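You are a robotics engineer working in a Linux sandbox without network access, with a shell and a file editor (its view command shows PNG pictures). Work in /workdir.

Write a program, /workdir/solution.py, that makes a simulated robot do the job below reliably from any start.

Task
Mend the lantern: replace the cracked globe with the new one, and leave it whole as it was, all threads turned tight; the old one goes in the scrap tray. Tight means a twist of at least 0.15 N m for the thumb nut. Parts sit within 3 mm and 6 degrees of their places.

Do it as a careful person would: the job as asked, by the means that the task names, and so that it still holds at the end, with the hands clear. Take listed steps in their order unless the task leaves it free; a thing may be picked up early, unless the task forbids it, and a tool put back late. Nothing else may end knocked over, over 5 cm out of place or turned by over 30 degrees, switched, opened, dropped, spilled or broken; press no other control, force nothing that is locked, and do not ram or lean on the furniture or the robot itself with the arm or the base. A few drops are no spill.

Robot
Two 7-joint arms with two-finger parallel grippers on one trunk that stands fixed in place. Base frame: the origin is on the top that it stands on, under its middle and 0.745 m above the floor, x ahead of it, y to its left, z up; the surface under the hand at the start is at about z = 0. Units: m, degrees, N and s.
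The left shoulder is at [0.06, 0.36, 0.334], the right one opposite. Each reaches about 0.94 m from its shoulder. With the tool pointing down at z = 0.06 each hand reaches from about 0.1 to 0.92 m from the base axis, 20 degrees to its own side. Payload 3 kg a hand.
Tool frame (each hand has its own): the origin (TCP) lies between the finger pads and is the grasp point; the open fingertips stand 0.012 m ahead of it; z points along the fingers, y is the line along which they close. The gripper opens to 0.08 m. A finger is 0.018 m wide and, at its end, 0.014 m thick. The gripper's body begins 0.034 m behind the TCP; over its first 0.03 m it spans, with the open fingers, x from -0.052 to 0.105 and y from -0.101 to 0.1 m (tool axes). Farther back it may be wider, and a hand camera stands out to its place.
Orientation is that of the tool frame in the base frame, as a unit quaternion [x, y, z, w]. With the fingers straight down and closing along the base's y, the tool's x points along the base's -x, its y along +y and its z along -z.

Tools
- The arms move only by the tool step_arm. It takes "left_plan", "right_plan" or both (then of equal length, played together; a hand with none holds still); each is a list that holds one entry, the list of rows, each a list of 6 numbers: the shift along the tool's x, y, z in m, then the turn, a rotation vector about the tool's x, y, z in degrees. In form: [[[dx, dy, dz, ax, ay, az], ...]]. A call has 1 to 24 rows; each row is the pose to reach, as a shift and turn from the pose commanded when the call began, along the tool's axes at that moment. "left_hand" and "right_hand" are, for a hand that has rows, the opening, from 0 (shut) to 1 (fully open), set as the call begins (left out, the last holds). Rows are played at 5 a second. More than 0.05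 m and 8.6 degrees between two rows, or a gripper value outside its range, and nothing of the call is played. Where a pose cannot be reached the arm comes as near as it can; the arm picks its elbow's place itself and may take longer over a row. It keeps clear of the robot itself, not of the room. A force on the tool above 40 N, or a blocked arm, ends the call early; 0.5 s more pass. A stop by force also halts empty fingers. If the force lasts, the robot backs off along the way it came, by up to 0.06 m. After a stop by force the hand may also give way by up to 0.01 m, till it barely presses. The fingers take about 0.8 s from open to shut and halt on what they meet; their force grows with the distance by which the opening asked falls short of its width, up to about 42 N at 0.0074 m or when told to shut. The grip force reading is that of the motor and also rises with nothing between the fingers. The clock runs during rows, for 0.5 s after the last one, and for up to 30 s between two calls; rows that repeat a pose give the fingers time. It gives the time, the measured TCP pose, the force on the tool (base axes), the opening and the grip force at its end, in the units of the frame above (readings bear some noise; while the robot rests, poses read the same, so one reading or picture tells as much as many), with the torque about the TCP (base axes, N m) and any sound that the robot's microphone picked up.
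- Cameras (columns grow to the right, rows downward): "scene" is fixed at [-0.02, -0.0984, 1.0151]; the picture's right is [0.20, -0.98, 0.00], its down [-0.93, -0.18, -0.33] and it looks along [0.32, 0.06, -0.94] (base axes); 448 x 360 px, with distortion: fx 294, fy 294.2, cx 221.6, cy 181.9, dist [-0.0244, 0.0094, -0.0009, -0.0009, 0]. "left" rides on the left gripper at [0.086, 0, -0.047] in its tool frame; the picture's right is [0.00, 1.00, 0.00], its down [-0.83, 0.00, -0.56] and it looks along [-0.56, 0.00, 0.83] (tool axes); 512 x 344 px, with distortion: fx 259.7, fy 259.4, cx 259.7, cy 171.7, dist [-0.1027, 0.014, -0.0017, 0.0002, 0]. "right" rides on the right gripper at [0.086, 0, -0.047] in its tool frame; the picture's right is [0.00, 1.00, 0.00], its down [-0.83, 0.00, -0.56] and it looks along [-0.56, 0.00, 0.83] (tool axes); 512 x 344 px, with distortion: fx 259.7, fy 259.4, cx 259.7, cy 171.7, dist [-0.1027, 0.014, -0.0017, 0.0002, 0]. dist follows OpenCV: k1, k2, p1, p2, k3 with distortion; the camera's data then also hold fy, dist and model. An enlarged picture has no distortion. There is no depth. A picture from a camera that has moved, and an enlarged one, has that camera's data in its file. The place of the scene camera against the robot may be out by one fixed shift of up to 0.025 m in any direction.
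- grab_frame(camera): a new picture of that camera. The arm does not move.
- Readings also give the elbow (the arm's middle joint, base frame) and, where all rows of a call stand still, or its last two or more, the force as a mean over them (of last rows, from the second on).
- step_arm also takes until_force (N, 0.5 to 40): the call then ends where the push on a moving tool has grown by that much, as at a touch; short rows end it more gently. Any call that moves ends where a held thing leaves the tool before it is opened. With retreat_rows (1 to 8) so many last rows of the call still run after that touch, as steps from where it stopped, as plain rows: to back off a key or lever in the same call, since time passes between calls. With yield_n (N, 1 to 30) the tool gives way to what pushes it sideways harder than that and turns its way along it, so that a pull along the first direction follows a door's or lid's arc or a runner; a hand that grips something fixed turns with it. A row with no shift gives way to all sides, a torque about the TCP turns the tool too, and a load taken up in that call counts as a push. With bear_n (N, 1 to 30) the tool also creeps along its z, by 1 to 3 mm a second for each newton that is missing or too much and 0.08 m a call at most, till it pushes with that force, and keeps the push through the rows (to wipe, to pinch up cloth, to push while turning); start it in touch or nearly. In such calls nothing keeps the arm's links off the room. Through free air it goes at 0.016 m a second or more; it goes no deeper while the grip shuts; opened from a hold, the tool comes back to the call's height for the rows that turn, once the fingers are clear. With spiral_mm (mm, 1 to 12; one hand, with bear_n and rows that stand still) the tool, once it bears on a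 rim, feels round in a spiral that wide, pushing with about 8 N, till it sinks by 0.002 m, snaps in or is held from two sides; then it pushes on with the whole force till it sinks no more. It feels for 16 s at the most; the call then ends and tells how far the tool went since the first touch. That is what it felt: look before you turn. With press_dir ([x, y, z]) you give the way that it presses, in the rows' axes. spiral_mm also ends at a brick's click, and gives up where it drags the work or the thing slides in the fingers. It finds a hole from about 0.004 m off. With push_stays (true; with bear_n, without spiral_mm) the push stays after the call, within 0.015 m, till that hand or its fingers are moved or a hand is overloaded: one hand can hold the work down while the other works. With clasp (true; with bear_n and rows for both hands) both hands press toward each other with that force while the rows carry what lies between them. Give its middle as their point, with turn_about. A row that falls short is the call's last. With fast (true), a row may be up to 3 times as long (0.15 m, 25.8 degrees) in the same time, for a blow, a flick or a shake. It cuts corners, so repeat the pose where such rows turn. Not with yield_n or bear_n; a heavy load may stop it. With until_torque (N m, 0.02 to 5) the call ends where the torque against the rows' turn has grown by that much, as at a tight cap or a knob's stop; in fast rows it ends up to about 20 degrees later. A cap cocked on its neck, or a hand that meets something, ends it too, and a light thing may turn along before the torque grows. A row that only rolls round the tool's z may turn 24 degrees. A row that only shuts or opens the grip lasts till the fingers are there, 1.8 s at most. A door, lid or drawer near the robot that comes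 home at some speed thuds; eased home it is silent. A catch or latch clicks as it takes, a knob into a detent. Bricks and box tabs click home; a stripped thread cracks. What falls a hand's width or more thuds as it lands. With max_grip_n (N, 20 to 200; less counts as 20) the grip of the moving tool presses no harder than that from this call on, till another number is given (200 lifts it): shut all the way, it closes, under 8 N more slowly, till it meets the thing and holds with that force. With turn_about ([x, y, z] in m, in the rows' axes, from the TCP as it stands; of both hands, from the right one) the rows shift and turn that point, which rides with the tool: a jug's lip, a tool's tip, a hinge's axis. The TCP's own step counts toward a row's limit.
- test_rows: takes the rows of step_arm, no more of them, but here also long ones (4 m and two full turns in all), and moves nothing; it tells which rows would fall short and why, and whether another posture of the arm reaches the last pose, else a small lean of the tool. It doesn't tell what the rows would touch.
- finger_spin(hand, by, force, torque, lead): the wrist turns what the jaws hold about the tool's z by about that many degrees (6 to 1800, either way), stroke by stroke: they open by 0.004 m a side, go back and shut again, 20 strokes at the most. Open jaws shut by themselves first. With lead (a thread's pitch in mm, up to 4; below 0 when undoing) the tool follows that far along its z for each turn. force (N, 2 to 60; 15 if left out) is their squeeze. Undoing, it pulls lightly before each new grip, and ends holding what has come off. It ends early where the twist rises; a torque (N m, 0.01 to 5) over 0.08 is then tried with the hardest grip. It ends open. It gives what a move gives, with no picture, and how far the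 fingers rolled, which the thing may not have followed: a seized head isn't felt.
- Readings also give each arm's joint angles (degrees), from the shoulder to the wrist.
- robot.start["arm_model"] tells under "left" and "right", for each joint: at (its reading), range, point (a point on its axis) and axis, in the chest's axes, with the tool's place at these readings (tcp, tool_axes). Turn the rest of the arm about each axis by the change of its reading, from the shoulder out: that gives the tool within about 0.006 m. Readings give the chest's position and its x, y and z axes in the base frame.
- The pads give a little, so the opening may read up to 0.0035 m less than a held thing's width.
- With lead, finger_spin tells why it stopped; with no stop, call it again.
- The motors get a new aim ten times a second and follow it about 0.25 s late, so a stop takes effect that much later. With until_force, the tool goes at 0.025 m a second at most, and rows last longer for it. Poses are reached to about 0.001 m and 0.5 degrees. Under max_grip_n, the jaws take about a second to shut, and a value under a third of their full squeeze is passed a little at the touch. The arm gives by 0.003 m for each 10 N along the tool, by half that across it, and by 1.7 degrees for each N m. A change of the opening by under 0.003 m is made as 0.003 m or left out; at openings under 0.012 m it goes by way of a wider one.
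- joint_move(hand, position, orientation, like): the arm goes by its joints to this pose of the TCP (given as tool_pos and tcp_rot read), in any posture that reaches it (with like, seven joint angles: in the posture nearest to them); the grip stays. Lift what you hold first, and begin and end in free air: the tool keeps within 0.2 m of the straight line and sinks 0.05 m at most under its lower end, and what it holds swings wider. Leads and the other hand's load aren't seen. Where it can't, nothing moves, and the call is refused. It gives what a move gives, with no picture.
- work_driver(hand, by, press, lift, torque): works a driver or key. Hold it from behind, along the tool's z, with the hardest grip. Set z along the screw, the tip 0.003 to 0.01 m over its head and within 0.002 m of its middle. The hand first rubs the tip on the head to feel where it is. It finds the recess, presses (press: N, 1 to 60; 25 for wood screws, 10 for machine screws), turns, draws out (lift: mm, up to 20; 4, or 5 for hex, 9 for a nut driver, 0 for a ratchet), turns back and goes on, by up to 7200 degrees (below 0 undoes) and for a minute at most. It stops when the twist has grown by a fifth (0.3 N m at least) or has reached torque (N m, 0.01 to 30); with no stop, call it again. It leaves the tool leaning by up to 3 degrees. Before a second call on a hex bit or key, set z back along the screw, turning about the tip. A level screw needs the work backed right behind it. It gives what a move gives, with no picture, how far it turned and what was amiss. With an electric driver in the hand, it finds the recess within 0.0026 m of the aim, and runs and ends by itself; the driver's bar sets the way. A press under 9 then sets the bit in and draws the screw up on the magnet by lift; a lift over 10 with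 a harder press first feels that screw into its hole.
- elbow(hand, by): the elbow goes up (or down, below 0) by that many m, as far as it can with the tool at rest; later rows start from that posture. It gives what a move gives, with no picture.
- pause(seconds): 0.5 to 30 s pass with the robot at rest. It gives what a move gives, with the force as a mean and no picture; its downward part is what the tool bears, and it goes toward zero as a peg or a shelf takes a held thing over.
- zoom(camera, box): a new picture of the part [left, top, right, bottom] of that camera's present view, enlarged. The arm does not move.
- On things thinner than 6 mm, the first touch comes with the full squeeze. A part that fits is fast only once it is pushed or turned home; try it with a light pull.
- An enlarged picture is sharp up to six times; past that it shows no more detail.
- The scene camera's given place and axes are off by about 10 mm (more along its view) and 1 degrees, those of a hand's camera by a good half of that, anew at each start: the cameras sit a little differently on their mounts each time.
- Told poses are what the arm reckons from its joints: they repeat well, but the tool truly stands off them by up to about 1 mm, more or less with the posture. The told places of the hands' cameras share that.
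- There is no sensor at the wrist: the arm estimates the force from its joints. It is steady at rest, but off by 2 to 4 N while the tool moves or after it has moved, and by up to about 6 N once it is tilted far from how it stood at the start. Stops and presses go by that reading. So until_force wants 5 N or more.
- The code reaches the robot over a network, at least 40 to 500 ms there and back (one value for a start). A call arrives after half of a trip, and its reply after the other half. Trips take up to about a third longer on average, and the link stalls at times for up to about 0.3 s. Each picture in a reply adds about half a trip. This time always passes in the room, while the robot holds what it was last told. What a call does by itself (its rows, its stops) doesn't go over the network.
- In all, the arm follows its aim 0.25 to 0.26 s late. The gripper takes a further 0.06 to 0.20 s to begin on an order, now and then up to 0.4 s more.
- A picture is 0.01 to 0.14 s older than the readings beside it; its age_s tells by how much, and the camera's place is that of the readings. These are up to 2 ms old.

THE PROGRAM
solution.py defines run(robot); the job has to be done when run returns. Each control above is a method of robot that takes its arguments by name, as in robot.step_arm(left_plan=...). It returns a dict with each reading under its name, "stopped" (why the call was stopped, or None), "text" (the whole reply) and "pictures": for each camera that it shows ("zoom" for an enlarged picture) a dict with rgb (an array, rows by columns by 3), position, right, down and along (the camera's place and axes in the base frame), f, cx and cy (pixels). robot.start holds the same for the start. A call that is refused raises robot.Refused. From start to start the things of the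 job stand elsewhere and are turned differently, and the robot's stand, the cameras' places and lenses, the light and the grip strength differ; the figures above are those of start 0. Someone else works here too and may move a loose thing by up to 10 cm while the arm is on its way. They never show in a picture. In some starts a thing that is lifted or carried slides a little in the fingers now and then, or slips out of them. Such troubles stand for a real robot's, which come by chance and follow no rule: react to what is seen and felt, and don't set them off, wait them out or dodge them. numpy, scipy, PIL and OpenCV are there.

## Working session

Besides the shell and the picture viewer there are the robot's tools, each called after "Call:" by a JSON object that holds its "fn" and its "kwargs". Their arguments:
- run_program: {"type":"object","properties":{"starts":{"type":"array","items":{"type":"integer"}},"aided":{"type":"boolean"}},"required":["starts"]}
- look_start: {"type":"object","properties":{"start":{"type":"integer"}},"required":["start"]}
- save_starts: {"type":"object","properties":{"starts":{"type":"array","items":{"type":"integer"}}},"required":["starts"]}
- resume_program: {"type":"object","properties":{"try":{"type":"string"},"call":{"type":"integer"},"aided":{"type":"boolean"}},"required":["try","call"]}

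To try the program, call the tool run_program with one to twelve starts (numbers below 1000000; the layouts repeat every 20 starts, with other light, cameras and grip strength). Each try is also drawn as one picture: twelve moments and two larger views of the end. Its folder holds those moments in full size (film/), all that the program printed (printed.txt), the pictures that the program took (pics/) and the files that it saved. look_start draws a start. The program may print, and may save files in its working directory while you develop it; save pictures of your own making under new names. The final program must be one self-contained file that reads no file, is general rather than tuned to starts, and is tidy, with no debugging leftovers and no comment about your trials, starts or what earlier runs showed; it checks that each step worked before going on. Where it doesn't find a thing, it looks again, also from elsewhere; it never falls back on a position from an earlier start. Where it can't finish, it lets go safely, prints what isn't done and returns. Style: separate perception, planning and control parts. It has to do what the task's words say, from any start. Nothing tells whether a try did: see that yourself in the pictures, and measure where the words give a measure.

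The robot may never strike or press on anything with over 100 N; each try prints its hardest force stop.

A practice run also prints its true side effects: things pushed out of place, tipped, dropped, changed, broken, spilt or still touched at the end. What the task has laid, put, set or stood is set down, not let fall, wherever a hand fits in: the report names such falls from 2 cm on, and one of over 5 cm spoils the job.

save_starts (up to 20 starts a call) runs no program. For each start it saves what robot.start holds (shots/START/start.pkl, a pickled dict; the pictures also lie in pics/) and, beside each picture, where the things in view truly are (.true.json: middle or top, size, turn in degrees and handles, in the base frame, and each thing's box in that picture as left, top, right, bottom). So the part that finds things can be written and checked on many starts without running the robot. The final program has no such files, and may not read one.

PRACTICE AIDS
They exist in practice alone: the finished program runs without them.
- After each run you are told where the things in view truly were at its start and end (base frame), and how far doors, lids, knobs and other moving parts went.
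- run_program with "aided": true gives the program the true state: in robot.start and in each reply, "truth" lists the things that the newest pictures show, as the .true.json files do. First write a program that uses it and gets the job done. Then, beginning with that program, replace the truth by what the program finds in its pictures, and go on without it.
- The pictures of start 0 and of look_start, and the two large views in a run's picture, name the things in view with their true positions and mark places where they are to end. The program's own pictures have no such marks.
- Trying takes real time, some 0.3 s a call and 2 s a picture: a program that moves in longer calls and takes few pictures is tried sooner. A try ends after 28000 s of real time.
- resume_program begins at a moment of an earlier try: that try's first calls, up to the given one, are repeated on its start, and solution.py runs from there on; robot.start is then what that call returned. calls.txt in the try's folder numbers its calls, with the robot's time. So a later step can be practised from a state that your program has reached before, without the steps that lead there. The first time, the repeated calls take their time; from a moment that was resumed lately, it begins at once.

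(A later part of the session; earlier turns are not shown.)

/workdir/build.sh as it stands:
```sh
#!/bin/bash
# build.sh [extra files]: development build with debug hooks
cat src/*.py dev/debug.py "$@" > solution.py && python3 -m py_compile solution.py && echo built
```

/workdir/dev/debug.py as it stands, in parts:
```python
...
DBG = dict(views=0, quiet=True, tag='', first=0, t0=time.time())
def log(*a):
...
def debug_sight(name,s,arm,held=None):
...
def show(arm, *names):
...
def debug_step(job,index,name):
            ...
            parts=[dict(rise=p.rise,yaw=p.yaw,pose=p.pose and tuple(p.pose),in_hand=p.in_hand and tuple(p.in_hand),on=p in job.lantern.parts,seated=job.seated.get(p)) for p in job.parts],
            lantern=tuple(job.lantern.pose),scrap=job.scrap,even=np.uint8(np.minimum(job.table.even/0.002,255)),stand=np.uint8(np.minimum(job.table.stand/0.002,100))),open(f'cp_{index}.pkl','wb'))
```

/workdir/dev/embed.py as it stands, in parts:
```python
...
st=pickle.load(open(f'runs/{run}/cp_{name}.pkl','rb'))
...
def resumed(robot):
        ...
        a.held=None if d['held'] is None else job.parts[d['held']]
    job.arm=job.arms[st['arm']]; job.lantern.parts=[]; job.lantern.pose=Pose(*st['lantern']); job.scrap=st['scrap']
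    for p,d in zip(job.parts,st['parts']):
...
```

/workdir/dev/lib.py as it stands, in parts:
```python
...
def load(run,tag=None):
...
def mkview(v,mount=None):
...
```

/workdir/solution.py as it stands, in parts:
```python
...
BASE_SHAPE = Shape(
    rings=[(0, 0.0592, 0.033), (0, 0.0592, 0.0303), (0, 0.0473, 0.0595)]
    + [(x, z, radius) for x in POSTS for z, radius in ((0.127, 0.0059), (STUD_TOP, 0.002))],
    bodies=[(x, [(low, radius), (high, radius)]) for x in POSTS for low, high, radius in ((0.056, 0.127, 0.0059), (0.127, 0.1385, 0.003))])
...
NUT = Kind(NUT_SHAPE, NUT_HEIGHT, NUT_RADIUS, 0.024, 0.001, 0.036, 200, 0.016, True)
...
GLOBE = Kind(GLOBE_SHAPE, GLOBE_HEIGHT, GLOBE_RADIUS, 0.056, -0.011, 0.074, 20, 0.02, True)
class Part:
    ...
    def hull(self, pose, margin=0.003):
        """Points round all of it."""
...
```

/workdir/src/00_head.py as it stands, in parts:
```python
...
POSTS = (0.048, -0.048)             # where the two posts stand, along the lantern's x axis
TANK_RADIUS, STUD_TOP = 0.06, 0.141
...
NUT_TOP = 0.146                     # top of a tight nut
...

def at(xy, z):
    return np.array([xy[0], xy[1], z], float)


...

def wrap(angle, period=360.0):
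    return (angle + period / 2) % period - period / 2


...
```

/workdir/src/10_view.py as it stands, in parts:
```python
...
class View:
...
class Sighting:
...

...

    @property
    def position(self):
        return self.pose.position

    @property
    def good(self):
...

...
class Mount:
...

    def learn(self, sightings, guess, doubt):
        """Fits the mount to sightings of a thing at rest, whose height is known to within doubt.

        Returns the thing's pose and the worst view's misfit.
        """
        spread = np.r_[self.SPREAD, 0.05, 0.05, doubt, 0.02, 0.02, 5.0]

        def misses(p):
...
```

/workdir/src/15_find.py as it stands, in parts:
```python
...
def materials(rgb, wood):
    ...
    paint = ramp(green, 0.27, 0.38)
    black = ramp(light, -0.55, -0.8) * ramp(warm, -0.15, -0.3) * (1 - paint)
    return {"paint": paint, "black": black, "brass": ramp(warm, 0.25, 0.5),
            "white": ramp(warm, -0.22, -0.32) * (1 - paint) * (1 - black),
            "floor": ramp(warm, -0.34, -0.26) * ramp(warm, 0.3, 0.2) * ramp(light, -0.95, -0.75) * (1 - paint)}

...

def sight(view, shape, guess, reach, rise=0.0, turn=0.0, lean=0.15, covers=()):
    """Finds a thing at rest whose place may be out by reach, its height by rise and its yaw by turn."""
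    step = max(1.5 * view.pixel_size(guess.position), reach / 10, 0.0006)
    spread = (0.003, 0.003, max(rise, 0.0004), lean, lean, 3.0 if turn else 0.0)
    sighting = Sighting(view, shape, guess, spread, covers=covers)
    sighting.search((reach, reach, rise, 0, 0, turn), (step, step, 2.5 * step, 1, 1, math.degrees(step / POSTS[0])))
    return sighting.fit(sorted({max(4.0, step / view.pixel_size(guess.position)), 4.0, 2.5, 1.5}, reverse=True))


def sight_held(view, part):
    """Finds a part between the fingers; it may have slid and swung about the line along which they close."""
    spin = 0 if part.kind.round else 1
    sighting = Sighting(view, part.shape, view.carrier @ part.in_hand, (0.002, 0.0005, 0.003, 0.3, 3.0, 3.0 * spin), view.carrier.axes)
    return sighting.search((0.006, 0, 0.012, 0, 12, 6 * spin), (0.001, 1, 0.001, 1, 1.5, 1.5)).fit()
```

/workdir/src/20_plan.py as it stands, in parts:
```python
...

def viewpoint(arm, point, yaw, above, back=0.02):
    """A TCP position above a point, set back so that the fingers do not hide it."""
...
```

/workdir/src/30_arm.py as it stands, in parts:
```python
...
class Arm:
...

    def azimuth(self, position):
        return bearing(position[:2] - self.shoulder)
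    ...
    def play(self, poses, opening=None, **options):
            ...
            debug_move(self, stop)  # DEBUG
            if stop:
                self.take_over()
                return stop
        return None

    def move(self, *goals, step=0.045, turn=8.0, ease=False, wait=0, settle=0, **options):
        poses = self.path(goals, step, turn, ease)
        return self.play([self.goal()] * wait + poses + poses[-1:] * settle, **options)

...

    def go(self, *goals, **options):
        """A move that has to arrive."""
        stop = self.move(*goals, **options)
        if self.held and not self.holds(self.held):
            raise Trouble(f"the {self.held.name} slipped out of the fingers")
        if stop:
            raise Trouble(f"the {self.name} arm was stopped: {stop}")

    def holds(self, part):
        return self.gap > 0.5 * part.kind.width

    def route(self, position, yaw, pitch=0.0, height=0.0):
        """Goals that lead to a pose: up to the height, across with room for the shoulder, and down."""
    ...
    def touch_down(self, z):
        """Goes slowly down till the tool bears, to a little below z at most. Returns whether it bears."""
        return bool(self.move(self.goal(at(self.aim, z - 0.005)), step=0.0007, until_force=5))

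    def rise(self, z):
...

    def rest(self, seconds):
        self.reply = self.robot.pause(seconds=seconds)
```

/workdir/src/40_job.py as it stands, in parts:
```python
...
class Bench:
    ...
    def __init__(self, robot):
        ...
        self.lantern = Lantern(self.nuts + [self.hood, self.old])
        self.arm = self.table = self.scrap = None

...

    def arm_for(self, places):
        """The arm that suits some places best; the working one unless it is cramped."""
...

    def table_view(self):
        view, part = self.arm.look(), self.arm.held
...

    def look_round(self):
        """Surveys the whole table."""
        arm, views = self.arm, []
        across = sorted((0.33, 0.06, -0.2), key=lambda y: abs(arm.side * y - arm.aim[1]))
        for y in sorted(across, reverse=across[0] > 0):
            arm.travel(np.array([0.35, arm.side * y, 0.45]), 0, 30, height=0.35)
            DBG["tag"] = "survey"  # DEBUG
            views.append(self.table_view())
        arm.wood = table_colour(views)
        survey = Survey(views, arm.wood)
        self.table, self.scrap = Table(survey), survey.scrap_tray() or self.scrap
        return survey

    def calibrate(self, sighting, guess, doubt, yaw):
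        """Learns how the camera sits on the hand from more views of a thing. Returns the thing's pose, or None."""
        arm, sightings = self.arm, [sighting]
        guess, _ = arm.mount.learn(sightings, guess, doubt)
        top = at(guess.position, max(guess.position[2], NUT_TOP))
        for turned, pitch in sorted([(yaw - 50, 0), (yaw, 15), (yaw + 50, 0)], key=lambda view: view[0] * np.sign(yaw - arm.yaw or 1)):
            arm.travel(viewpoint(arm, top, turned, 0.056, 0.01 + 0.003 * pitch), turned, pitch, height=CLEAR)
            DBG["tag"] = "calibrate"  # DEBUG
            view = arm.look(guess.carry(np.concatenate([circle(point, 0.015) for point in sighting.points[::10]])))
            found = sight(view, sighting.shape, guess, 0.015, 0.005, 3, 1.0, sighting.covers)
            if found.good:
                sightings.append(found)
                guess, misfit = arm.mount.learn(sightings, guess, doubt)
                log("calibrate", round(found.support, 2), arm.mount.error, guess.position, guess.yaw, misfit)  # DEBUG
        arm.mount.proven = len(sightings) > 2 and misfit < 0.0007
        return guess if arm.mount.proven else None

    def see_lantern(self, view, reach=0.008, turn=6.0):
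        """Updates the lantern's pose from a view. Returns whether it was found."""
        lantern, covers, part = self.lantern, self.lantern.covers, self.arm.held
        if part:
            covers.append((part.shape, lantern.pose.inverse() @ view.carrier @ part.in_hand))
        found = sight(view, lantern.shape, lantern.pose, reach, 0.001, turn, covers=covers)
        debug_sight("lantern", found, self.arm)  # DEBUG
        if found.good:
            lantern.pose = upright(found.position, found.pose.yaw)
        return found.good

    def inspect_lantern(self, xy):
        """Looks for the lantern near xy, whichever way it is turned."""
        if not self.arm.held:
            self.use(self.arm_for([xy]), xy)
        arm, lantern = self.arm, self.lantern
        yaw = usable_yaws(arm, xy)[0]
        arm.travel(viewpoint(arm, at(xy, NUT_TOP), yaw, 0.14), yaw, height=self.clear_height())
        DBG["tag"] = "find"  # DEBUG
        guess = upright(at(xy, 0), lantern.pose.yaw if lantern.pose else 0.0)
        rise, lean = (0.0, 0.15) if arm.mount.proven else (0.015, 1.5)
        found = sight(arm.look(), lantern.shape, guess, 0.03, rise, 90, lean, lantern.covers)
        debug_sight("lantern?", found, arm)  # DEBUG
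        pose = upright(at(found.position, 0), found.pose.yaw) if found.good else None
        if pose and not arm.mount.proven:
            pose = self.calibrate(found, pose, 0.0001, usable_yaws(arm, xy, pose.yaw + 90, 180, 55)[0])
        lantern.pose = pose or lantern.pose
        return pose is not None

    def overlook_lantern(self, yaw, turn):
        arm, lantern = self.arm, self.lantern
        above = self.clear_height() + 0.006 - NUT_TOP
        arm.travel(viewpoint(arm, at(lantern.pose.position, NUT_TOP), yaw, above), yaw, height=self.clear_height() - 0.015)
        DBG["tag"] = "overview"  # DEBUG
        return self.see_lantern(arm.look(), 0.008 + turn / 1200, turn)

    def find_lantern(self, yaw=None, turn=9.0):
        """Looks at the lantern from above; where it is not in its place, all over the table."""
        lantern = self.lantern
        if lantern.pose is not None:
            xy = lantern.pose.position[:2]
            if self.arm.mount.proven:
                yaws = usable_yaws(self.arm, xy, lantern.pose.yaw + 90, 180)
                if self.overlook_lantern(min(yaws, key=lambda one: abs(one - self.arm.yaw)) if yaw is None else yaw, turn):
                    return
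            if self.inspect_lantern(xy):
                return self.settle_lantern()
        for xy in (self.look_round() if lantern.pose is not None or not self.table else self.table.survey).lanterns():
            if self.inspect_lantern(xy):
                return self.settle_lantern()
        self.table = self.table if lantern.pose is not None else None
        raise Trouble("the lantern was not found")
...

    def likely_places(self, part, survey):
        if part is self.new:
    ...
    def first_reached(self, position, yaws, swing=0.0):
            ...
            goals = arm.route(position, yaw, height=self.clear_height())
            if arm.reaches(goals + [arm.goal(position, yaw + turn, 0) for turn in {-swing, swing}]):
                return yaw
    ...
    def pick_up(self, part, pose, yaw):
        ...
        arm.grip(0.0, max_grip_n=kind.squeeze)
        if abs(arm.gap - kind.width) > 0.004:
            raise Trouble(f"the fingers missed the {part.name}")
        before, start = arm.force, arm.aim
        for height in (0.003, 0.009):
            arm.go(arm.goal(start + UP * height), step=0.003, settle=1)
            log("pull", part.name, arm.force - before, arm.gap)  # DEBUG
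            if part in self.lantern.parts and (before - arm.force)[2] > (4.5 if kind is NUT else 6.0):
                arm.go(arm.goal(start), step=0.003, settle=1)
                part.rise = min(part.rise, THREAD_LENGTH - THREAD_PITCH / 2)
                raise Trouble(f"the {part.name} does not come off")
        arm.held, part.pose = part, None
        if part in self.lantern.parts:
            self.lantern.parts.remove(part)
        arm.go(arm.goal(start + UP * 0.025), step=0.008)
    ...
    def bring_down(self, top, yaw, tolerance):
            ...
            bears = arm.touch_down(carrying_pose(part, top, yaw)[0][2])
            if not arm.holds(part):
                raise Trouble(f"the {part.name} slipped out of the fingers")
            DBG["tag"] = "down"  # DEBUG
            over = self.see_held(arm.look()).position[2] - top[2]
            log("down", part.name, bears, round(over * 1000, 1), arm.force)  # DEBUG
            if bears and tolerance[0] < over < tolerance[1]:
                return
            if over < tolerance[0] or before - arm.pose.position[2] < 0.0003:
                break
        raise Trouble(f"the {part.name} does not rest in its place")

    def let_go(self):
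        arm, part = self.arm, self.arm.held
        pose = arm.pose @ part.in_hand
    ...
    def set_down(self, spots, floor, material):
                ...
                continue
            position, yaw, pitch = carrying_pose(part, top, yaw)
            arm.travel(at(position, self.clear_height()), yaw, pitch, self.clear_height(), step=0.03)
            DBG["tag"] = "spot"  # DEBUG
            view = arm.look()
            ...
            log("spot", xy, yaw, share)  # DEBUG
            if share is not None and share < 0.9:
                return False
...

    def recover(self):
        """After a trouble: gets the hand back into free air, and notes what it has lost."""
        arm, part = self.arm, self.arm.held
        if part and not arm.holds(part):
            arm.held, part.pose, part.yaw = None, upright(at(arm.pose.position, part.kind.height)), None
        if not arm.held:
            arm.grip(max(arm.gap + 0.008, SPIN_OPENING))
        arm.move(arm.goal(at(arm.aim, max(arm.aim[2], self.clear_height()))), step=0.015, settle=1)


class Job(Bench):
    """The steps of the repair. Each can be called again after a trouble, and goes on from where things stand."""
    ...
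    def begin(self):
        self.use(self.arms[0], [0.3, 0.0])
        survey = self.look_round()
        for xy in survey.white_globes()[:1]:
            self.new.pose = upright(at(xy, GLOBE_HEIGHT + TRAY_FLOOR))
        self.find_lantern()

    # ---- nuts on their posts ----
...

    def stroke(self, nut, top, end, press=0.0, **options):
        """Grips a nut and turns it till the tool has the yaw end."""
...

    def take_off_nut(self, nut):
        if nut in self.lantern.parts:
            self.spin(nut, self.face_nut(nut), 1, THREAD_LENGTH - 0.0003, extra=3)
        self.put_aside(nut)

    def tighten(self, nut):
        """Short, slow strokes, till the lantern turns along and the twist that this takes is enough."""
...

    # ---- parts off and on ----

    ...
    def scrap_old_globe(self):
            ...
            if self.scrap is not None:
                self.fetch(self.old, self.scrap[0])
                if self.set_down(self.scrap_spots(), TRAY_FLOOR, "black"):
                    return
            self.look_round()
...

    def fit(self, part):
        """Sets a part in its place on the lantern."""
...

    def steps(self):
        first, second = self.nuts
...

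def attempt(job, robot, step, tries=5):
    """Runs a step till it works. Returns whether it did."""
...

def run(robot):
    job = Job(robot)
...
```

```bash
cd /workdir && cat > dev/t9.py <<'E'
from dev.lib import *
vs=load('017_start107')
for v in vs:
    if v['n']<94 or v['n']>112: continue
    w=mkview(v); p=Plan(w,np.array([.26,-.162,.004]),0.004,0.03,0.002)
    logs=np.log(cv2.GaussianBlur(p.rgb,(0,0),0.8)+6)-v['wood']
    print(v['n'],v['tag'],v['wood'],'own',table_colour([w]),'mean',w.rgb.mean().round(1),f"L{np.median(logs.mean(-1)):.2f} W{np.median(logs[...,0]-logs[...,2]):.2f} G{np.median(logs[...,1]-logs[...,0]):.2f}")
print([(v['n'],v['tag'],round(float(mkview(v).rgb.mean()))) for v in vs[:12]])
E
python3 -m dev.t9
```

```text
94 spot [4.6864 4.4403 4.0683] own [4.5206 4.2716 3.8066] mean 56.9 L-0.74 W-0.54 G0.22
95 survey [4.6864 4.4403 4.0683] own [4.7461 4.5278 3.886 ] mean 77.4 L-1.00 W-0.44 G0.19
96 survey [4.6864 4.4403 4.0683] own [4.8783 4.6849 3.9925] mean 85.4 L-0.70 W-0.52 G0.22
97 survey [4.6864 4.4403 4.0683] own [4.777  4.5579 3.9003] mean 74.4 L-0.75 W-0.52 G0.22
98 spot [4.6451 4.3901 4.0025] own [4.6123 4.362  3.9152] mean 62.3 L-0.60 W-0.56 G0.23
99 survey [4.6451 4.3901 4.0025] own [4.6209 4.3983 3.7591] mean 66.7 L-1.11 W-0.46 G0.19
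100 survey [4.6451 4.3901 4.0025] own [4.8574 4.6623 3.9683] mean 83.4 L-0.68 W-0.54 G0.23
101 survey [4.6451 4.3901 4.0025] own [4.7075 4.4858 3.8307] mean 69.7 L-0.76 W-0.54 G0.22
102 spot [4.568  4.3084 3.9127] own [4.4716 4.2161 3.7599] mean 52.3 L-0.69 W-0.57 G0.24
103 survey [4.568  4.3084 3.9127] own [4.7645 4.5456 3.9314] mean 78.1 L-0.79 W-0.49 G0.20
104 survey [4.568  4.3084 3.9127] own [4.7473 4.5512 3.8456] mean 73.5 L-0.75 W-0.55 G0.23
105 survey [4.568  4.3084 3.9127] own [4.701  4.4725 3.833 ] mean 70.8 L-0.67 W-0.56 G0.23
106 spot [4.5676 4.3064 3.9064] own [4.6519 4.4014 3.9334] mean 62.6 L-0.52 W-0.58 G0.24
107 survey [4.5676 4.3064 3.9064] own [4.7423 4.5239 3.9187] mean 76.1 L-0.69 W-0.52 G0.21
108 survey [4.5676 4.3064 3.9064] own [4.7901 4.5926 3.8938] mean 77.3 L-0.72 W-0.55 G0.23
109 survey [4.5676 4.3064 3.9064] own [4.8156 4.5855 3.9703] mean 81.2 L-0.52 W-0.57 G0.23
110 spot [4.6032 4.3358 3.9361] own [4.7067 4.4628 4.012 ] mean 66.2 L-0.50 W-0.59 G0.24
111 survey [4.6032 4.3358 3.9361] own [4.7663 4.5519 3.9489] mean 77.8 L-0.57 W-0.56 G0.23
112 survey [4.6032 4.3358 3.9361] own [4.8795 4.6842 3.9912] mean 84.6 L-0.70 W-0.55 G0.23
[(1, '', 81), (2, 'survey', 69), (3, 'survey', 79), (4, 'survey', 81), (5, 'find', 68), (6, 'calibrate', 79), (7, 'calibrate', 77), (8, 'calibrate', 68), (9, 'overview', 73), (10, 'overview', 65), (11, 'nut', 54), (12, 'nut', 56)]
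```

```bash
cd /workdir && python3 - <<'E'
import re
p='src/15_find.py'; s=open(p).read()
s=s.replace('''    black = ramp(light, -0.55, -0.8) * ramp(warm, -0.15, -0.3) * (1 - paint)
    return {"paint": paint, "black": black, "brass": ramp(warm, 0.25, 0.5),
            "white": ramp(warm, -0.22, -0.32) * (1 - paint) * (1 - black),
''','''    grey, dark = ramp(warm, -0.2, -0.31) * (1 - paint), ramp(light, -0.35, -0.6)
    return {"paint": paint, "brass": ramp(warm, 0.25, 0.5), "grey": grey, "black": grey * dark, "white": grey * (1 - dark),
''')
open(p,'w').write(s)
E
cat > dev/t9.py <<'E'
from dev.lib import *
import json
def T0(s):
    T={}
    for f in glob.glob(f'shots/{s%20}/pics/*.true.json'):
        d=json.load(open(f)); d=d if isinstance(d,list) else d.get('things',d)
        for o in d: T[o['name']]=np.array(o.get('centre') or o.get('top') or o.get('middle') or [0,0])[:2]
    return T
for run in sorted(os.listdir('runs')):
    if not os.path.exists(f'runs/{run}/views.pkl') or not run.startswith(tuple(sys.argv[1:])): continue
    vs=load(run); T=T0(int(run.split('start')[1]))
    sv=[v for v in vs if v['tag']=='survey'] or vs[:3]
    for k in range(0,min(len(sv),9),3):
        views=[mkview(v) for v in sv[k:k+3]]; wood=sv[k+2]['wood'] if k else table_colour(views)
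        S=Survey(views,wood); SC.clear()
        e=lambda xs,n:[round(length(x-T[n])*1000) for x in xs]
        t=S.scrap_tray()
        print(run,k,'lantern',e(S.lanterns(),'lantern base'),'globe',e(S.white_globes(),'new globe'),'tray',t and e(t[:1],'scrap tray'),SC[0],SC[1][:3],'stand at tray',S.read(S.stand_room(),T['scrap tray']).round(2))
E
python3 -m dev.t9 013 017 018_start105
```

```text
013_start100 0 lantern [7, 482] globe [11] tray [11] [0.53 0.24] [0.67 0.6  0.51] stand at tray 0.18
013_start101 0 lantern [5, 404] globe [9] tray [4] [0.48 0.24] [0.68 0.58 0.56] stand at tray 0.18
013_start102 0 lantern [4, 194] globe [6] tray [7] [0.52 0.24] [0.69 0.68 0.57] stand at tray 0.2
013_start103 0 lantern [9, 338] globe [8] tray [6] [0.51 0.2 ] [0.68 0.56 0.46] stand at tray 0.12
013_start104 0 lantern [6, 351] globe [5] tray [3] [0.61 0.22] [0.65 0.59 0.5 ] stand at tray 0.16
013_start105 0 lantern [3, 199] globe [8] tray [3] [0.52 0.24] [0.67 0.62 0.56] stand at tray 0.19
013_start106 0 lantern [1, 240] globe [4] tray [1] [0.56 0.24] [0.69 0.62 0.57] stand at tray 0.19
013_start107 0 lantern [6, 287] globe [8] tray [8] [0.57 0.24] [0.68 0.64 0.62] stand at tray 0.21
013_start108 0 lantern [4, 358] globe [3] tray [12] [0.54 0.16] [0.7  0.68 0.67] stand at tray 0.13
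013_start109 0 lantern [6, 198] globe [5] tray [6] [0.54 0.24] [0.68 0.63 0.57] stand at tray 0.19
013_start110 0 lantern [2, 325] globe [4] tray [4] [0.57 0.22] [0.67 0.57 0.54] stand at tray 0.15
013_start111 0 lantern [5, 294] globe [6] tray [7] [0.56 0.24] [0.7  0.59 0.53] stand at tray 0.22
017_start107 0 lantern [8, 287] globe [8] tray [8] [0.57 0.24] [0.7  0.61 0.59] stand at tray 0.21
017_start107 3 lantern [3, 346, 303] globe [1] tray [4] [0.6  0.16 0.1 ] [0.73 0.62 0.61] stand at tray 0.2
017_start107 6 lantern [3, 346, 303] globe [1] tray [3] [0.61 0.17 0.11] [0.7  0.65 0.59] stand at tray 0.2
017_start109 0 lantern [6, 198] globe [6] tray [5] [0.54 0.24] [0.69 0.62 0.57] stand at tray 0.19
017_start110 0 lantern [2, 325] globe [6] tray [3] [0.57 0.22] [0.66 0.56 0.54] stand at tray 0.15
017_start110 3 lantern [4, 158] globe [] tray [7] [0.56 0.15] [0.67 0.66 0.49] stand at tray 0.14
017_start110 6 lantern [4, 162, 322] globe [2] tray [7] [0.56 0.26 0.21] [0.71 0.64 0.56] stand at tray 0.14
018_start105 0 lantern [3, 199] globe [8] tray [2] [0.53 0.24] [0.67 0.6  0.55] stand at tray 0.19
```

```bash
cd /workdir && cp -r src src_v1 && python3 - <<'E'
def edit(p,*pairs):
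    s=open(p).read()
    for a,b in pairs:
        if isinstance(a,tuple):
            i=s.index(a[0]); j=s.index(a[1],i) if a[1] else len(s); s=s[:i]+b+s[j:]
        else:
            assert s.count(a)==1,(p,a,s.count(a)); s=s.replace(a,b)
    open(p,'w').write(s)
edit('src/15_find.py',(('def sight(view',None),'''def sight(view, shape, guess, reach, rise=0.0, turn=0.0, lean=0.15, covers=()):
    """Finds a thing at rest whose place may be out by reach, its height by rise and its yaw by turn."""
    sighting = Sighting(view, shape, guess, (0.003, 0.003, max(rise, 0.0004), lean, lean, 3.0 if turn else 0.0), covers=covers)
    finest = max(1.5 * view.pixel_size(guess.position), 0.0006)
    while True:
        step = max(finest, reach / 10)
        angle = math.degrees(step / POSTS[0])
        sighting.search((reach, reach, rise, 0, 0, turn), (step, step, 2.5 * step, 1, 1, angle))
        if step == finest:
            return sighting.fit()
        reach, rise, turn = 1.5 * step, min(rise, 2.5 * step), min(turn, 1.5 * angle)


def sight_held(view, part):
    """Finds a part between the fingers; it may have slid, turned, and swung about the line along which they close."""
    spin = 0 if part.kind.round else 1
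    spread, steps = (0.002, 0.0005, 0.003, 0.3, 3.0, 3.0 * spin), (0.001, 1, 0.0007, 1, 1.5, 1.5)
    found = []
    for searches in ([], [(0, 0, 0.014, 0, 0, 24 * spin)], [(0.006, 0, 0.01, 0, 12, 0), (0.002, 0, 0.002, 0, 0, 12 * spin)]):
        sighting = Sighting(view, part.shape, view.carrier @ part.in_hand, spread, view.carrier.axes)
        for reach in searches:
            sighting.search(reach, steps)
        found.append((sighting.fit().support - 0.03 * len(searches), sighting))
    return max(found, key=lambda item: item[0])[1]
'''))
edit('src/10_view.py',('''    def learn(self, sightings, guess, doubt):
        """Fits the mount to sightings of a thing at rest, whose height is known to within doubt.

        Returns the thing's pose and the worst view's misfit.
        """
        spread = np.r_[self.SPREAD, 0.05, 0.05, doubt, 0.02, 0.02, 5.0]
''','''    def learn(self, sightings, guess):
        """Fits the mount to sightings of a thing that stands on the table. Returns its pose and the worst view's misfit."""
        spread = np.r_[self.SPREAD, 0.05, 0.05, 0.0001, 0.02, 0.02, 5.0]
'''))
edit('src/30_arm.py',(('    def go(self','    def route('),'''    def go(self, *goals, **options):
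        """A move that has to arrive."""
        stop = self.move(*goals, **options)
        if stop:
            raise Trouble(f"the {self.name} arm was stopped: {stop}")

    def holds(self, part):
        return abs(self.gap - part.kind.width) < 0.004

'''),
('''            if stop:
                self.take_over()
                return stop
        return None
''','''            if stop:
                self.take_over()
            if self.held and ("left the tool" in str(stop) or not self.holds(self.held)):
                raise Slip(f"the {self.held.name} slipped out of the fingers")
            if stop:
                return stop
        return None
'''),
('''        return bool(self.move(self.goal(at(self.aim, z - 0.005)), step=0.0007, until_force=5))
''','''        return "force" in str(self.move(self.goal(at(self.aim, z - 0.005)), step=0.0007, until_force=5))
'''),
('''
    def rest(self, seconds):
        self.reply = self.robot.pause(seconds=seconds)
''',''),
('''    def azimuth(self''','''    @property
    def twist(self):
        return self.reading("ft_torque")[2]

    def azimuth(self'''))
edit('src/00_head.py',('''def at(xy, z):''','''class Slip(Trouble):
    """A part has left the fingers."""


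def at(xy, z):'''),('''def wrap(angle''','''def limited(vector, most):
    return vector * min(1.0, most / (length(vector) + 1e-12))


def wrap(angle'''))
edit('src/20_plan.py',('def viewpoint(','''def nearest_yaw(arm, xy, yaw=0.0, period=30.0):
    return min(usable_yaws(arm, xy, yaw, period), key=lambda one: abs(one - arm.yaw))


def viewpoint('''))
edit('src/40_job.py',
(('        self.arm = self.table = self.scrap = None','    def arm_for('),'''        self.arm = self.table = self.scrap = self.idle_turn = None
        self.surveys = 0

    # ---- arms ----

    def use(self, arm, work):
        """Makes an arm the working one, and turns the other's shoulder narrow side on to the work."""
        idle = next(one for one in self.arms if one is not arm)
        turn = float(np.clip(-idle.side * idle.azimuth(np.asarray(work)), 10, 70))
        if arm is not self.arm:
            if self.arm:
                self.withdraw()
            for one in self.arms:
                one.rise(0.39)
        if arm is not self.arm or (abs(turn - self.idle_turn) > 12 and length(work[:2] - idle.shoulder) < 0.33):
            idle.posture([turn, 0, -turn - 55, 105, 0, 75, -45])
            self.idle_turn = turn
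        if arm is not self.arm:
            arm.posture([5, -30, 0, 125, 0, 115, 0])
            self.arm = arm
        if arm.wood is None:
            arm.wood = table_colour([arm.look()])
        if self.lantern.pose and not arm.mount.proven:
            self.search_lantern()

    def withdraw(self):
        position = np.array([0.32, 0.08 * self.arm.side, 0.4])
        self.arm.travel(position, nearest_yaw(self.arm, position, self.arm.yaw), height=self.clear_height())

'''),
(('    def table_view(','    def see_lantern('),'''    def look_round(self):
        """Surveys the whole table, each time from other places."""
        arm, views = self.arm, []
        ahead, aside, yaw = ((0.35, 0.0, 0), (0.36, -0.05, 15), (0.38, 0.04, -15))[self.surveys % 3]
        self.surveys += 1
        across = sorted((0.33, 0.06, -0.2), key=lambda y: abs(arm.side * y - arm.aim[1]))
        for y in sorted(across, reverse=across[0] > 0):
            arm.travel(np.array([ahead, arm.side * (y + aside), 0.45]), yaw, 30, height=self.clear_height())
            DBG["tag"] = "survey"  # DEBUG
            views.append(arm.look())
            if arm.held:
                views[-1].block(arm.held.hull(arm.pose @ arm.held.in_hand))
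        arm.wood = table_colour(views)
        survey = Survey(views, arm.wood)
        self.table, self.scrap = Table(survey), survey.scrap_tray() or self.scrap
        return survey

    def hover(self, point, yaws, above, back=0.02, pitch=0.0):
        """Goes to look at a point, with the first of the yaws that is in reach. Returns whether one was."""
        arm = self.arm
        for yaw in yaws:
            position = viewpoint(arm, point, yaw, above, back)
            if arm.reaches(arm.route(position, yaw, pitch, self.clear_height())):
                arm.travel(position, yaw, pitch, self.clear_height())
                return True
        return False

    def calibrate(self, sighting, guess):
        """Learns how the camera sits on the hand from more views of the lantern. Returns the lantern's pose, or None."""
        arm, sightings = self.arm, [sighting]
        guess, misfit = arm.mount.learn(sightings, guess)
        yaw = usable_yaws(arm, guess.position, guess.yaw + 90, 180, 55)[0]
        side = 1 if yaw < arm.yaw else -1
        for turn, pitch in ((50, 0), (0, 15), (-50, 0), (-25, 0), (0, 0), (25, 0)):
            if len(sightings) < 4 and self.hover(at(guess.position, NUT_TOP), [yaw + side * turn], 0.056, 0.01 + 0.003 * pitch, pitch):
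                DBG["tag"] = "calibrate"  # DEBUG
                view = arm.look(guess.carry(np.concatenate([circle(point, 0.015) for point in sighting.points[::10]])))
                found = sight(view, sighting.shape, guess, 0.015, 0.005, 3, 1.0, sighting.covers)
                if found.good:
                    sightings.append(found)
                    guess, misfit = arm.mount.learn(sightings, guess)
                log("calibrate", round(found.support, 2), arm.mount.error, guess.position, guess.yaw, misfit)  # DEBUG
        arm.mount.proven = len(sightings) > 2 and misfit < 0.0007
        return guess if arm.mount.proven else None

'''),
(('    def inspect_lantern(','    def likely_places('),'''    def inspect_lantern(self, xy):
        """Looks for the lantern near xy, whichever way it is turned. Returns whether it was found."""
        arm, lantern = self.arm, self.lantern
        if not self.hover(at(xy, NUT_TOP), usable_yaws(arm, xy), 0.14):
            return False
        DBG["tag"] = "find"  # DEBUG
        guess = upright(at(xy, 0), lantern.pose.yaw if lantern.pose else 0.0)
        rise, lean = (0.0, 0.15) if arm.mount.proven else (0.015, 1.5)
        found = sight(arm.look(), lantern.shape, guess, 0.03, rise, 90, lean, lantern.covers)
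        debug_sight("lantern?", found, arm)  # DEBUG
        pose = upright(at(found.position, 0), found.pose.yaw) if found.good else None
        if pose and not arm.mount.proven:
            pose = self.calibrate(found, pose)
        lantern.pose = pose or lantern.pose
        return pose is not None

    def search_lantern(self):
        """Looks for the lantern where it last was, and then all over the table."""
        if self.lantern.pose and self.inspect_lantern(self.lantern.pose.position[:2]):
            return
        if not any(self.inspect_lantern(xy) for xy in self.look_round().lanterns()):
            raise Trouble("the lantern was not found")

    def overlook_lantern(self, turn, yaw=None):
        """A close look at the lantern, which may have swung round a post by turn. Returns whether it was found."""
        arm, pose = self.arm, self.lantern.pose
        yaw = nearest_yaw(arm, pose.position, pose.yaw + 90, 180) if yaw is None else yaw
        above = self.clear_height() + 0.006 - NUT_TOP
        arm.travel(viewpoint(arm, at(pose.position, NUT_TOP), yaw, above), yaw, height=self.clear_height() - 0.015)
        DBG["tag"] = "overview"  # DEBUG
        return self.see_lantern(arm.look(), 0.008 + POSTS[0] * math.radians(turn), turn)

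    def find_lantern(self, turn=9.0, yaw=None):
        if not self.overlook_lantern(turn, yaw):
            self.search_lantern()
            if not self.overlook_lantern(4.0):
                raise Trouble("the lantern is not where it just was")

    def see_part(self, part, guess, reach, turn=4.0, rise=0.004, lean=0.15):
        """A close look at an upright part. Returns its pose, or None."""
        covers = []
        if length((guess.position - self.lantern.pose.position)[:2]) < TANK_RADIUS:
            covers = [(BASE_SHAPE, guess.inverse() @ self.lantern.pose)]
        DBG["tag"] = "part"  # DEBUG
        view = self.arm.look(part.hull(guess, reach + 0.003))
        found = sight(view, part.shape, guess, reach, rise, 0 if part.kind.round else turn, lean, covers)
        debug_sight(part.name, found, self.arm)  # DEBUG
        return upright(found.position, found.pose.yaw) if found.good else None

    def see_on_lantern(self, part):
        """Looks whether a part that was let go over its place is on the lantern. Returns its pose there, or None."""
        lantern = self.lantern
        seat = lantern.pose @ upright(part.seat)
        self.arm.travel(seat.position + UP * 0.055, self.work_yaw(part), height=seat.position[2] + 0.055)
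        pose = (self.see_part(part, lantern.place(part), 0.003)
                or self.see_part(part, seat @ upright(UP * 0.008), 0.008, 12, 0.009, 3.0))
        lantern.parts = [other for other in lantern.parts if other is not part] + [part] * bool(pose)
        if pose:
            part.pose, part.rise = None, max(pose.position[2] - seat.position[2], 0.0)
        else:
            part.pose, part.yaw = upright(at(seat.position, part.kind.height)), None
        return pose

    def inspect_part(self, part, guess):
        """Looks for a loose part near a guess. Returns whether it was found."""
        xy = guess.position[:2]
        self.use(self.arm_for([xy]), xy)
        yaws = sorted(usable_yaws(self.arm, xy), key=lambda yaw: part.yaw is not None and abs(yaw - part.yaw))
        pose = self.hover(at(xy, CLEAR), yaws, 0, 0.01) and self.see_part(part, guess, 0.02, 90)
        if not pose or abs(pose.position[2] - part.kind.height - TRAY_FLOOR / 2) > 0.006:
            return False
        part.pose = pose
        return True

'''),
('''            if arm.reaches(goals + [arm.goal(position, yaw + turn, 0) for turn in {-swing, swing}]):''',
 '''            if arm.reaches(goals + [arm.goal(position - UP * 0.006, yaw + turn, 0) for turn in {-swing, swing}]):'''),
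('''        if abs(arm.gap - kind.width) > 0.004:
            raise Trouble(f"the fingers missed the {part.name}")
        before, start = arm.force, arm.aim
        for height in (0.003, 0.009):
            arm.go(arm.goal(start + UP * height), step=0.003, settle=1)
            log("pull", part.name, arm.force - before, arm.gap)  # DEBUG
            if part in self.lantern.parts and (before - arm.force)[2] > (4.5 if kind is NUT else 6.0):
                arm.go(arm.goal(start), step=0.003, settle=1)
                part.rise = min(part.rise, THREAD_LENGTH - THREAD_PITCH / 2)
                raise Trouble(f"the {part.name} does not come off")
        arm.held, part.pose = part, None
        if part in self.lantern.parts:
''','''        if not arm.holds(part):
            raise Trouble(f"the fingers missed the {part.name}")
        before, start = arm.force, arm.aim
        for height in (0.003, 0.009):
            arm.go(arm.goal(start + UP * height), step=0.003, settle=1)
            log("pull", part.name, arm.force - before, arm.gap)  # DEBUG
            if (before - arm.force)[2] > (4.5 if kind is NUT else 6.0):
                arm.go(arm.goal(start), step=0.003, settle=1)
                part.rise = min(part.rise, THREAD_LENGTH - THREAD_PITCH / 2)
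                raise Trouble(f"the {part.name} does not come off")
        arm.held, part.pose = part, None
        if part in self.lantern.parts:
'''),
('''            if not arm.holds(part):
                raise Trouble(f"the {part.name} slipped out of the fingers")
            DBG["tag"] = "down"''','''            DBG["tag"] = "down"'''),
('''            if share is not None and share < 0.9:''','''            if share is not None and share < 0.85:'''),
('''            position, yaw, pitch = carrying_pose(part, top, yaw)
            arm.travel(at(position, self.clear_height()), yaw, pitch, self.clear_height(), step=0.03)
''','''            position, yaw, pitch = carrying_pose(part, top, yaw)
            arm.travel(at(position, self.clear_height()), yaw, pitch, self.clear_height(), step=0.03)
'''),
(('    def recover(','class Job('),'''    def recover(self, slipped):
        """After a trouble: gets the hand back into free air, and notes where a lost part may be."""
        arm, part = self.arm, self.arm.held
        if slipped:
            arm.held, part.pose, part.yaw = None, upright(at(arm.pose.position, part.kind.height)), None
        elif not part and arm.gap > 0.01:
            arm.grip(arm.gap + 0.008)
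        arm.move(arm.goal(at(arm.aim, max(arm.aim[2], self.clear_height()))), step=0.015, settle=1)
        if slipped:
            arm.grip(part.kind.opening)
            if length((part.pose.position - self.lantern.place(part).position)[:2]) < 0.02:
                self.see_on_lantern(part)


'''),
('''        survey = self.look_round()
        for xy in survey.white_globes()[:1]:
            self.new.pose = upright(at(xy, GLOBE_HEIGHT + TRAY_FLOOR))
        self.find_lantern()
''','''        self.search_lantern()
        for xy in self.table.survey.white_globes()[:1]:
            self.new.pose = upright(at(xy, GLOBE_HEIGHT + TRAY_FLOOR))
'''),
(('    def stroke(','    def take_off_nut('),'''    def stroke(self, nut, top, turn, shift=np.zeros(3), speed=23.0):
        """Grips a nut and turns it by some degrees, while the tool also makes a small shift."""
        arm = self.arm
        arm.centre_on(top + UP * SPIN_GRIP, tolerance=0.0006)
        before = arm.pose.position  # DEBUG
        arm.go(arm.goal(arm.aim + shift + UP * THREAD_PITCH * turn / 360, arm.yaw + turn), turn=speed, wait=3, opening=0.0)
        log("      stroke", round(turn), "off", np.round((before - top) * 1000, 1), "shift", np.round(shift * 1000, 1), "moved", np.round((arm.pose.position - before) * 1000, 1), arm.force, arm.gap)  # DEBUG
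        if not arm.holds(nut):
            raise Trouble("the fingers do not turn the nut")
        nut.rise = float(np.clip(nut.rise + THREAD_PITCH * turn / 360, 0, THREAD_LENGTH))

    def spin(self, nut, sense, goal, extra=0):
        """Turns a nut up (sense 1) or down (-1) till its rise has passed the goal, and then by some extra strokes."""
        middle, stalled = self.face_nut(nut), 0
        arm, home = self.arm, self.lantern.place(nut).position
        while stalled < 2:
            first, middle = nut.rise, self.square(middle)
            self.straddle(nut, middle - sense * half_stroke(nut.rise))
            for count in range(9):
                top, left = self.see_nut(nut, 0.004), 360 * sense * (goal - nut.rise) / THREAD_PITCH
                if left < 15:
                    extra -= 1
                    if extra < 0:
                        return
                turn = sense * min(sense * (middle - arm.yaw) + half_stroke(nut.rise), left if sense < 0 else 180)
                if nut.rise < THREAD_LENGTH - THREAD_PITCH / 2:
                    shift = limited(0.2 * at(home - top, 0), 0.0006)    # keeps the lantern from walking off
                else:
                    shift = -0.0007 * UP * (sense < 0)                  # helps the thread to take
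                self.stroke(nut, top, turn, shift)
                back = middle - sense * half_stroke(nut.rise) if count < 8 else arm.yaw
                arm.go(arm.goal(top + UP * (SPIN_GRIP + THREAD_PITCH * turn / 360), back), turn=23, wait=2, settle=1, opening=SPIN_OPENING)
                arm.trim()
            self.find_lantern(15.0, arm.yaw)
            stalled += sense * (nut.rise - first) < 0.0008
        raise Trouble("a nut does not follow its thread")

'''),
('''            self.spin(nut, self.face_nut(nut), 1, THREAD_LENGTH - 0.0003, extra=3)''','''            self.spin(nut, 1, THREAD_LENGTH - 0.0003, extra=3)'''),
(('    def tighten(','    # ---- parts off and on'),'''    def seat_nut(self, nut):
        """Short, slow strokes, till the nut is so hard to turn that the lantern turns along."""
        middle, lantern = self.face_nut(nut), self.lantern
        for _ in range(12):
            middle, before = self.square(middle), lantern.pose.yaw
            self.straddle(nut, middle + 12)
            self.stroke(nut, self.see_nut(nut, 0.004), -24, speed=4)
            self.arm.grip(SPIN_OPENING)
            self.find_lantern(25.0, self.arm.yaw)
            log("seat", "turned", round(wrap(before - lantern.pose.yaw), 1), "rise", nut.rise); show(self.arm, "thumb nut", "lantern base")  # DEBUG
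            if wrap(before - lantern.pose.yaw) > 2.5 and nut.rise < 0.0006:
                return
        if nut.rise > 0.0006:
            raise Trouble("a nut does not go home")

    def firm_stroke(self, nut):
        """A short stroke that bears on the nut, so that the lantern stands firm. Returns the twist that it took."""
        middle = self.face_nut(nut)
        arm = self.arm
        idle = [arm.twist]
        self.straddle(nut, middle + 10)
        idle.append(arm.twist)
        top = self.see_nut(nut, 0.004)
        arm.centre_on(top + UP * SPIN_GRIP)
        arm.grip(0.0)
        if not arm.holds(nut):
            raise Trouble("the fingers do not turn the nut")
        inward = limited(at(arm.shoulder - top[:2], 0), 0.0006) + limited(at(self.lantern.pose.position - top, 0), 0.0004)
        arm.go(arm.goal(arm.aim + inward - UP * 0.003), step=0.002)
        felt = []
        for _ in range(6):
            arm.go(arm.goal(yaw=arm.yaw - 3), turn=3)
            felt.append(arm.twist)
            log("      firm", arm.twist, arm.force, arm.pose.position); show(arm, "thumb nut", "lantern base")  # DEBUG
        arm.grip(SPIN_OPENING)
        idle.append(arm.twist)
        arm.rise(CLEAR)
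        idle.append(arm.twist)
        log("firm", felt, idle)  # DEBUG
        return max(np.mean(felt[i:i + 3]) for i in range(4)) - np.mean(idle)

    def tighten(self, nut):
        self.seat_nut(nut)
        for _ in range(4):
            twist = self.firm_stroke(nut)
            log("twist", twist)  # DEBUG
            if twist > TIGHT:
                print(f"A nut is tight, at about {twist:.2f} N m.")
                return
        raise Trouble("a nut does not get tight")

'''),
('''                self.fetch(self.old, self.scrap[0])
                if self.set_down(self.scrap_spots(), TRAY_FLOOR, "black"):''','''                self.fetch(self.old, self.scrap[0])
                self.use(self.arm, self.scrap[0])
                if self.set_down(self.scrap_spots(), TRAY_FLOOR, "grey"):'''),
(('    def fit(self','    def steps('),'''    def sits(self, part):
        """Looks whether a part that was set on the lantern is in its place."""
        place = self.lantern.pose.carry(part.seat + UP * THREAD_LENGTH * (part.kind is NUT))
        pose = self.see_on_lantern(part)
        return bool(pose) and length(pose.position - place) < 0.0022

    def fit(self, part):
        """Sets a part in its place on the lantern."""
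        if part in self.lantern.parts and self.sits(part):
            return
        self.fetch(part, self.lantern.place(part).position)
        part.rise = THREAD_LENGTH * (part.kind is NUT)
        self.find_lantern()
        arm, yaw = self.arm, self.work_yaw(part)
        if part.kind is GLOBE:
            yaw = self.line_up(part, yaw, STUD_TOP + 0.015 + GLOBE_HEIGHT - GLOBE_TOP)
        yaw = self.line_up(part, yaw, part.kind.hover)
        if part is self.hood:
            arm.lower(arm.aim - UP * 0.012)
        self.bring_down(self.lantern.place(part).position, yaw, (-0.002, 0.0015))
        self.let_go()
        self.lantern.parts.append(part)
        if not self.sits(part):
            raise Trouble(f"the {part.name} does not sit in its place")

    def put_on_nut(self, nut):
        if nut not in self.lantern.parts or nut.rise > THREAD_LENGTH - THREAD_PITCH / 2:
            self.fit(nut)
        self.spin(nut, -1, 0.0004)

    def leave(self):
        if self.arm.held:
            self.park()
        self.withdraw()

'''),
(('def attempt(','def run('),'''def attempt(job, robot, step, tries=6):
    """Runs a step till it works. Returns whether it did."""
    last = None
    for _ in range(tries):
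        try:
            if last:
                job.recover(isinstance(last, Slip) and job.arm.held is not None)
            step()
            return True
        except (Trouble, robot.Refused) as trouble:
            print(f"Trouble: {trouble}")
            log("TROUBLE", trouble, job.arm.reply["clock"]); show(job.arm)  # DEBUG
            last = trouble
    return False


'''))
edit('dev/debug.py',("lantern=tuple(job.lantern.pose),","idle_turn=job.idle_turn,lantern=tuple(job.lantern.pose),"))
edit('dev/embed.py',("job.scrap=st['scrap']","job.scrap=st['scrap']; job.idle_turn=st.get('idle_turn',56)"))
E
./build.sh && python3 dev/lint.py solution.py | grep -v "CELL\|append"
```

```text
built
unused local side in __init__
unused local others in likely_places
unused local R in debug_move
undefined resumed in debug_resume
unused os
attr? self SPREAD 363
```

```bash
cd /workdir && cat > dev/ed.py <<'E'
def edit(p,*pairs):
    s=open(p).read()
    for a,b in pairs:
        if isinstance(a,tuple):
            i=s.index(a[0]); j=s.index(a[1],i) if a[1] else len(s); s=s[:i]+b+s[j:]
        else:
            assert s.count(a)==1,(p,a,s.count(a)); s=s.replace(a,b)
    open(p,'w').write(s)
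E
python3 - <<'E'
from dev.ed import edit
edit('src/40_job.py',
(('    def recover(','        arm.move(arm.goal(at(arm.aim, max('),'''    def recover(self):
        """After a trouble: gets the hand back into free air, and notes where a lost part may be."""
        arm, part, slipped = self.arm, self.arm.held, isinstance(self.trouble, Slip)
        self.trouble = None
        if slipped:
            arm.held, part.pose, part.yaw = None, upright(at(arm.pose.position, part.kind.height)), None
        elif not part and arm.gap > 0.01:
            arm.grip(arm.gap + 0.008)
'''),
('self.scrap = self.idle_turn = None','self.scrap = self.idle_turn = self.trouble = None'),
(('    last = None\n','    return False\n\n\ndef run'),'''    for _ in range(tries):
        try:
            if job.trouble and job.arm:
                job.recover()
            step()
            return True
        except (Trouble, robot.Refused) as trouble:
            print(f"Trouble: {trouble}")
            log("TROUBLE", trouble, job.arm.reply["clock"]); show(job.arm)  # DEBUG
            job.trouble = trouble
'''),
('''        if part.kind is GLOBE:
            yaw = self.line_up''','''        if part is self.hood:   # the same way round as it was, if the wrist can
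            yaws = usable_yaws(arm, self.lantern.pose.position, self.lantern.pose.yaw - yaw_in_hand(part), 360)
            yaw = self.first_reached(self.lantern.place(part).position, yaws) or yaw
        if part.kind is GLOBE:
            yaw = self.line_up'''))
E
./build.sh && cat > dev/t10.py <<'E'
from dev.lib import *
import time
vs={v['n']:v for v in load('017_start110')}
P={'g':Part('g',GLOBE,'white',0,0.127),'h':Part('h',HOOD,'paint',0,0.163),'n':Part('n',NUT,'brass',0,0.146)}
for n,k,z,yaw in ((93,'g',-0.011,0),(97,'g',-0.011,0),(98,'g',-0.011,0),(110,'g',-0.011,0),(112,'g',-0.011,0),(117,'h',-0.003,90),(88,'h',-0.003,90),(124,'n',0.001,0),(163,'n',0.001,0)):
    w=mkview(vs[n]); p=P[k]; p.in_hand=Pose(np.array([0,0,z]),tool_axes(0).T@rotation([0,0,yaw])); t=time.time()
    f=sight_held(w,p); h=w.carrier.inverse()@f.pose; p.in_hand=h
    print(n,k,round(f.support,2),np.round(h.position*1000,1),round(carrying_pose(p,np.zeros(3),0)[2],1),round(yaw_in_hand(p),1),round(time.time()-t,1))
L=Lantern([Part('n',NUT,'',x,NUT_TOP) for x in POSTS]+[P['h'],P['g']])
for n,g,turn in ((195,(0.2216,-0.0888,75),25),(202,(0.2368,-0.0928,54),25)):
    t=time.time(); f=sight(mkview(vs[n]),L.shape,upright(at(g,0),g[2]),0.008+0.048*math.radians(turn),0.001,turn,covers=L.covers); print(n,f.support,f.position,f.pose.yaw,time.time()-t)
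E
python3 -m dev.t10
```

```text
built
93 g 0.85 [  0.    0.1 -10. ] -0.2 -0.0 0.2
97 g 0.85 [  0.    0.1 -10. ] -0.2 -0.0 0.2
98 g 0.92 [  1.    0.1 -10.8] 0.1 0.0 0.2
110 g 0.95 [  0.2   0.1 -11.1] 0.2 -0.0 0.2
112 g 0.7 [  0.6   0.1 -11.6] 1.0 -0.0 0.2
117 h 0.81 [ 0.3  0.  -0.1] 0.1 81.4 0.3
88 h 0.83 [ 0.   0.  -3.3] 0.2 90.1 0.3
124 n 0.97 [0.8 0.2 4.6] 0.6 -0.0 0.2
163 n 0.83 [-0.9  0.1  1.8] 0.3 -0.0 0.2
195 0.8192371475953566 [ 0.2372 -0.092   0.    ] 54.11184298856218 0.34986114501953125
202 0.871331828442438 [ 0.2484 -0.0937 -0.0001] 41.193759648015536 0.3478424549102783
```

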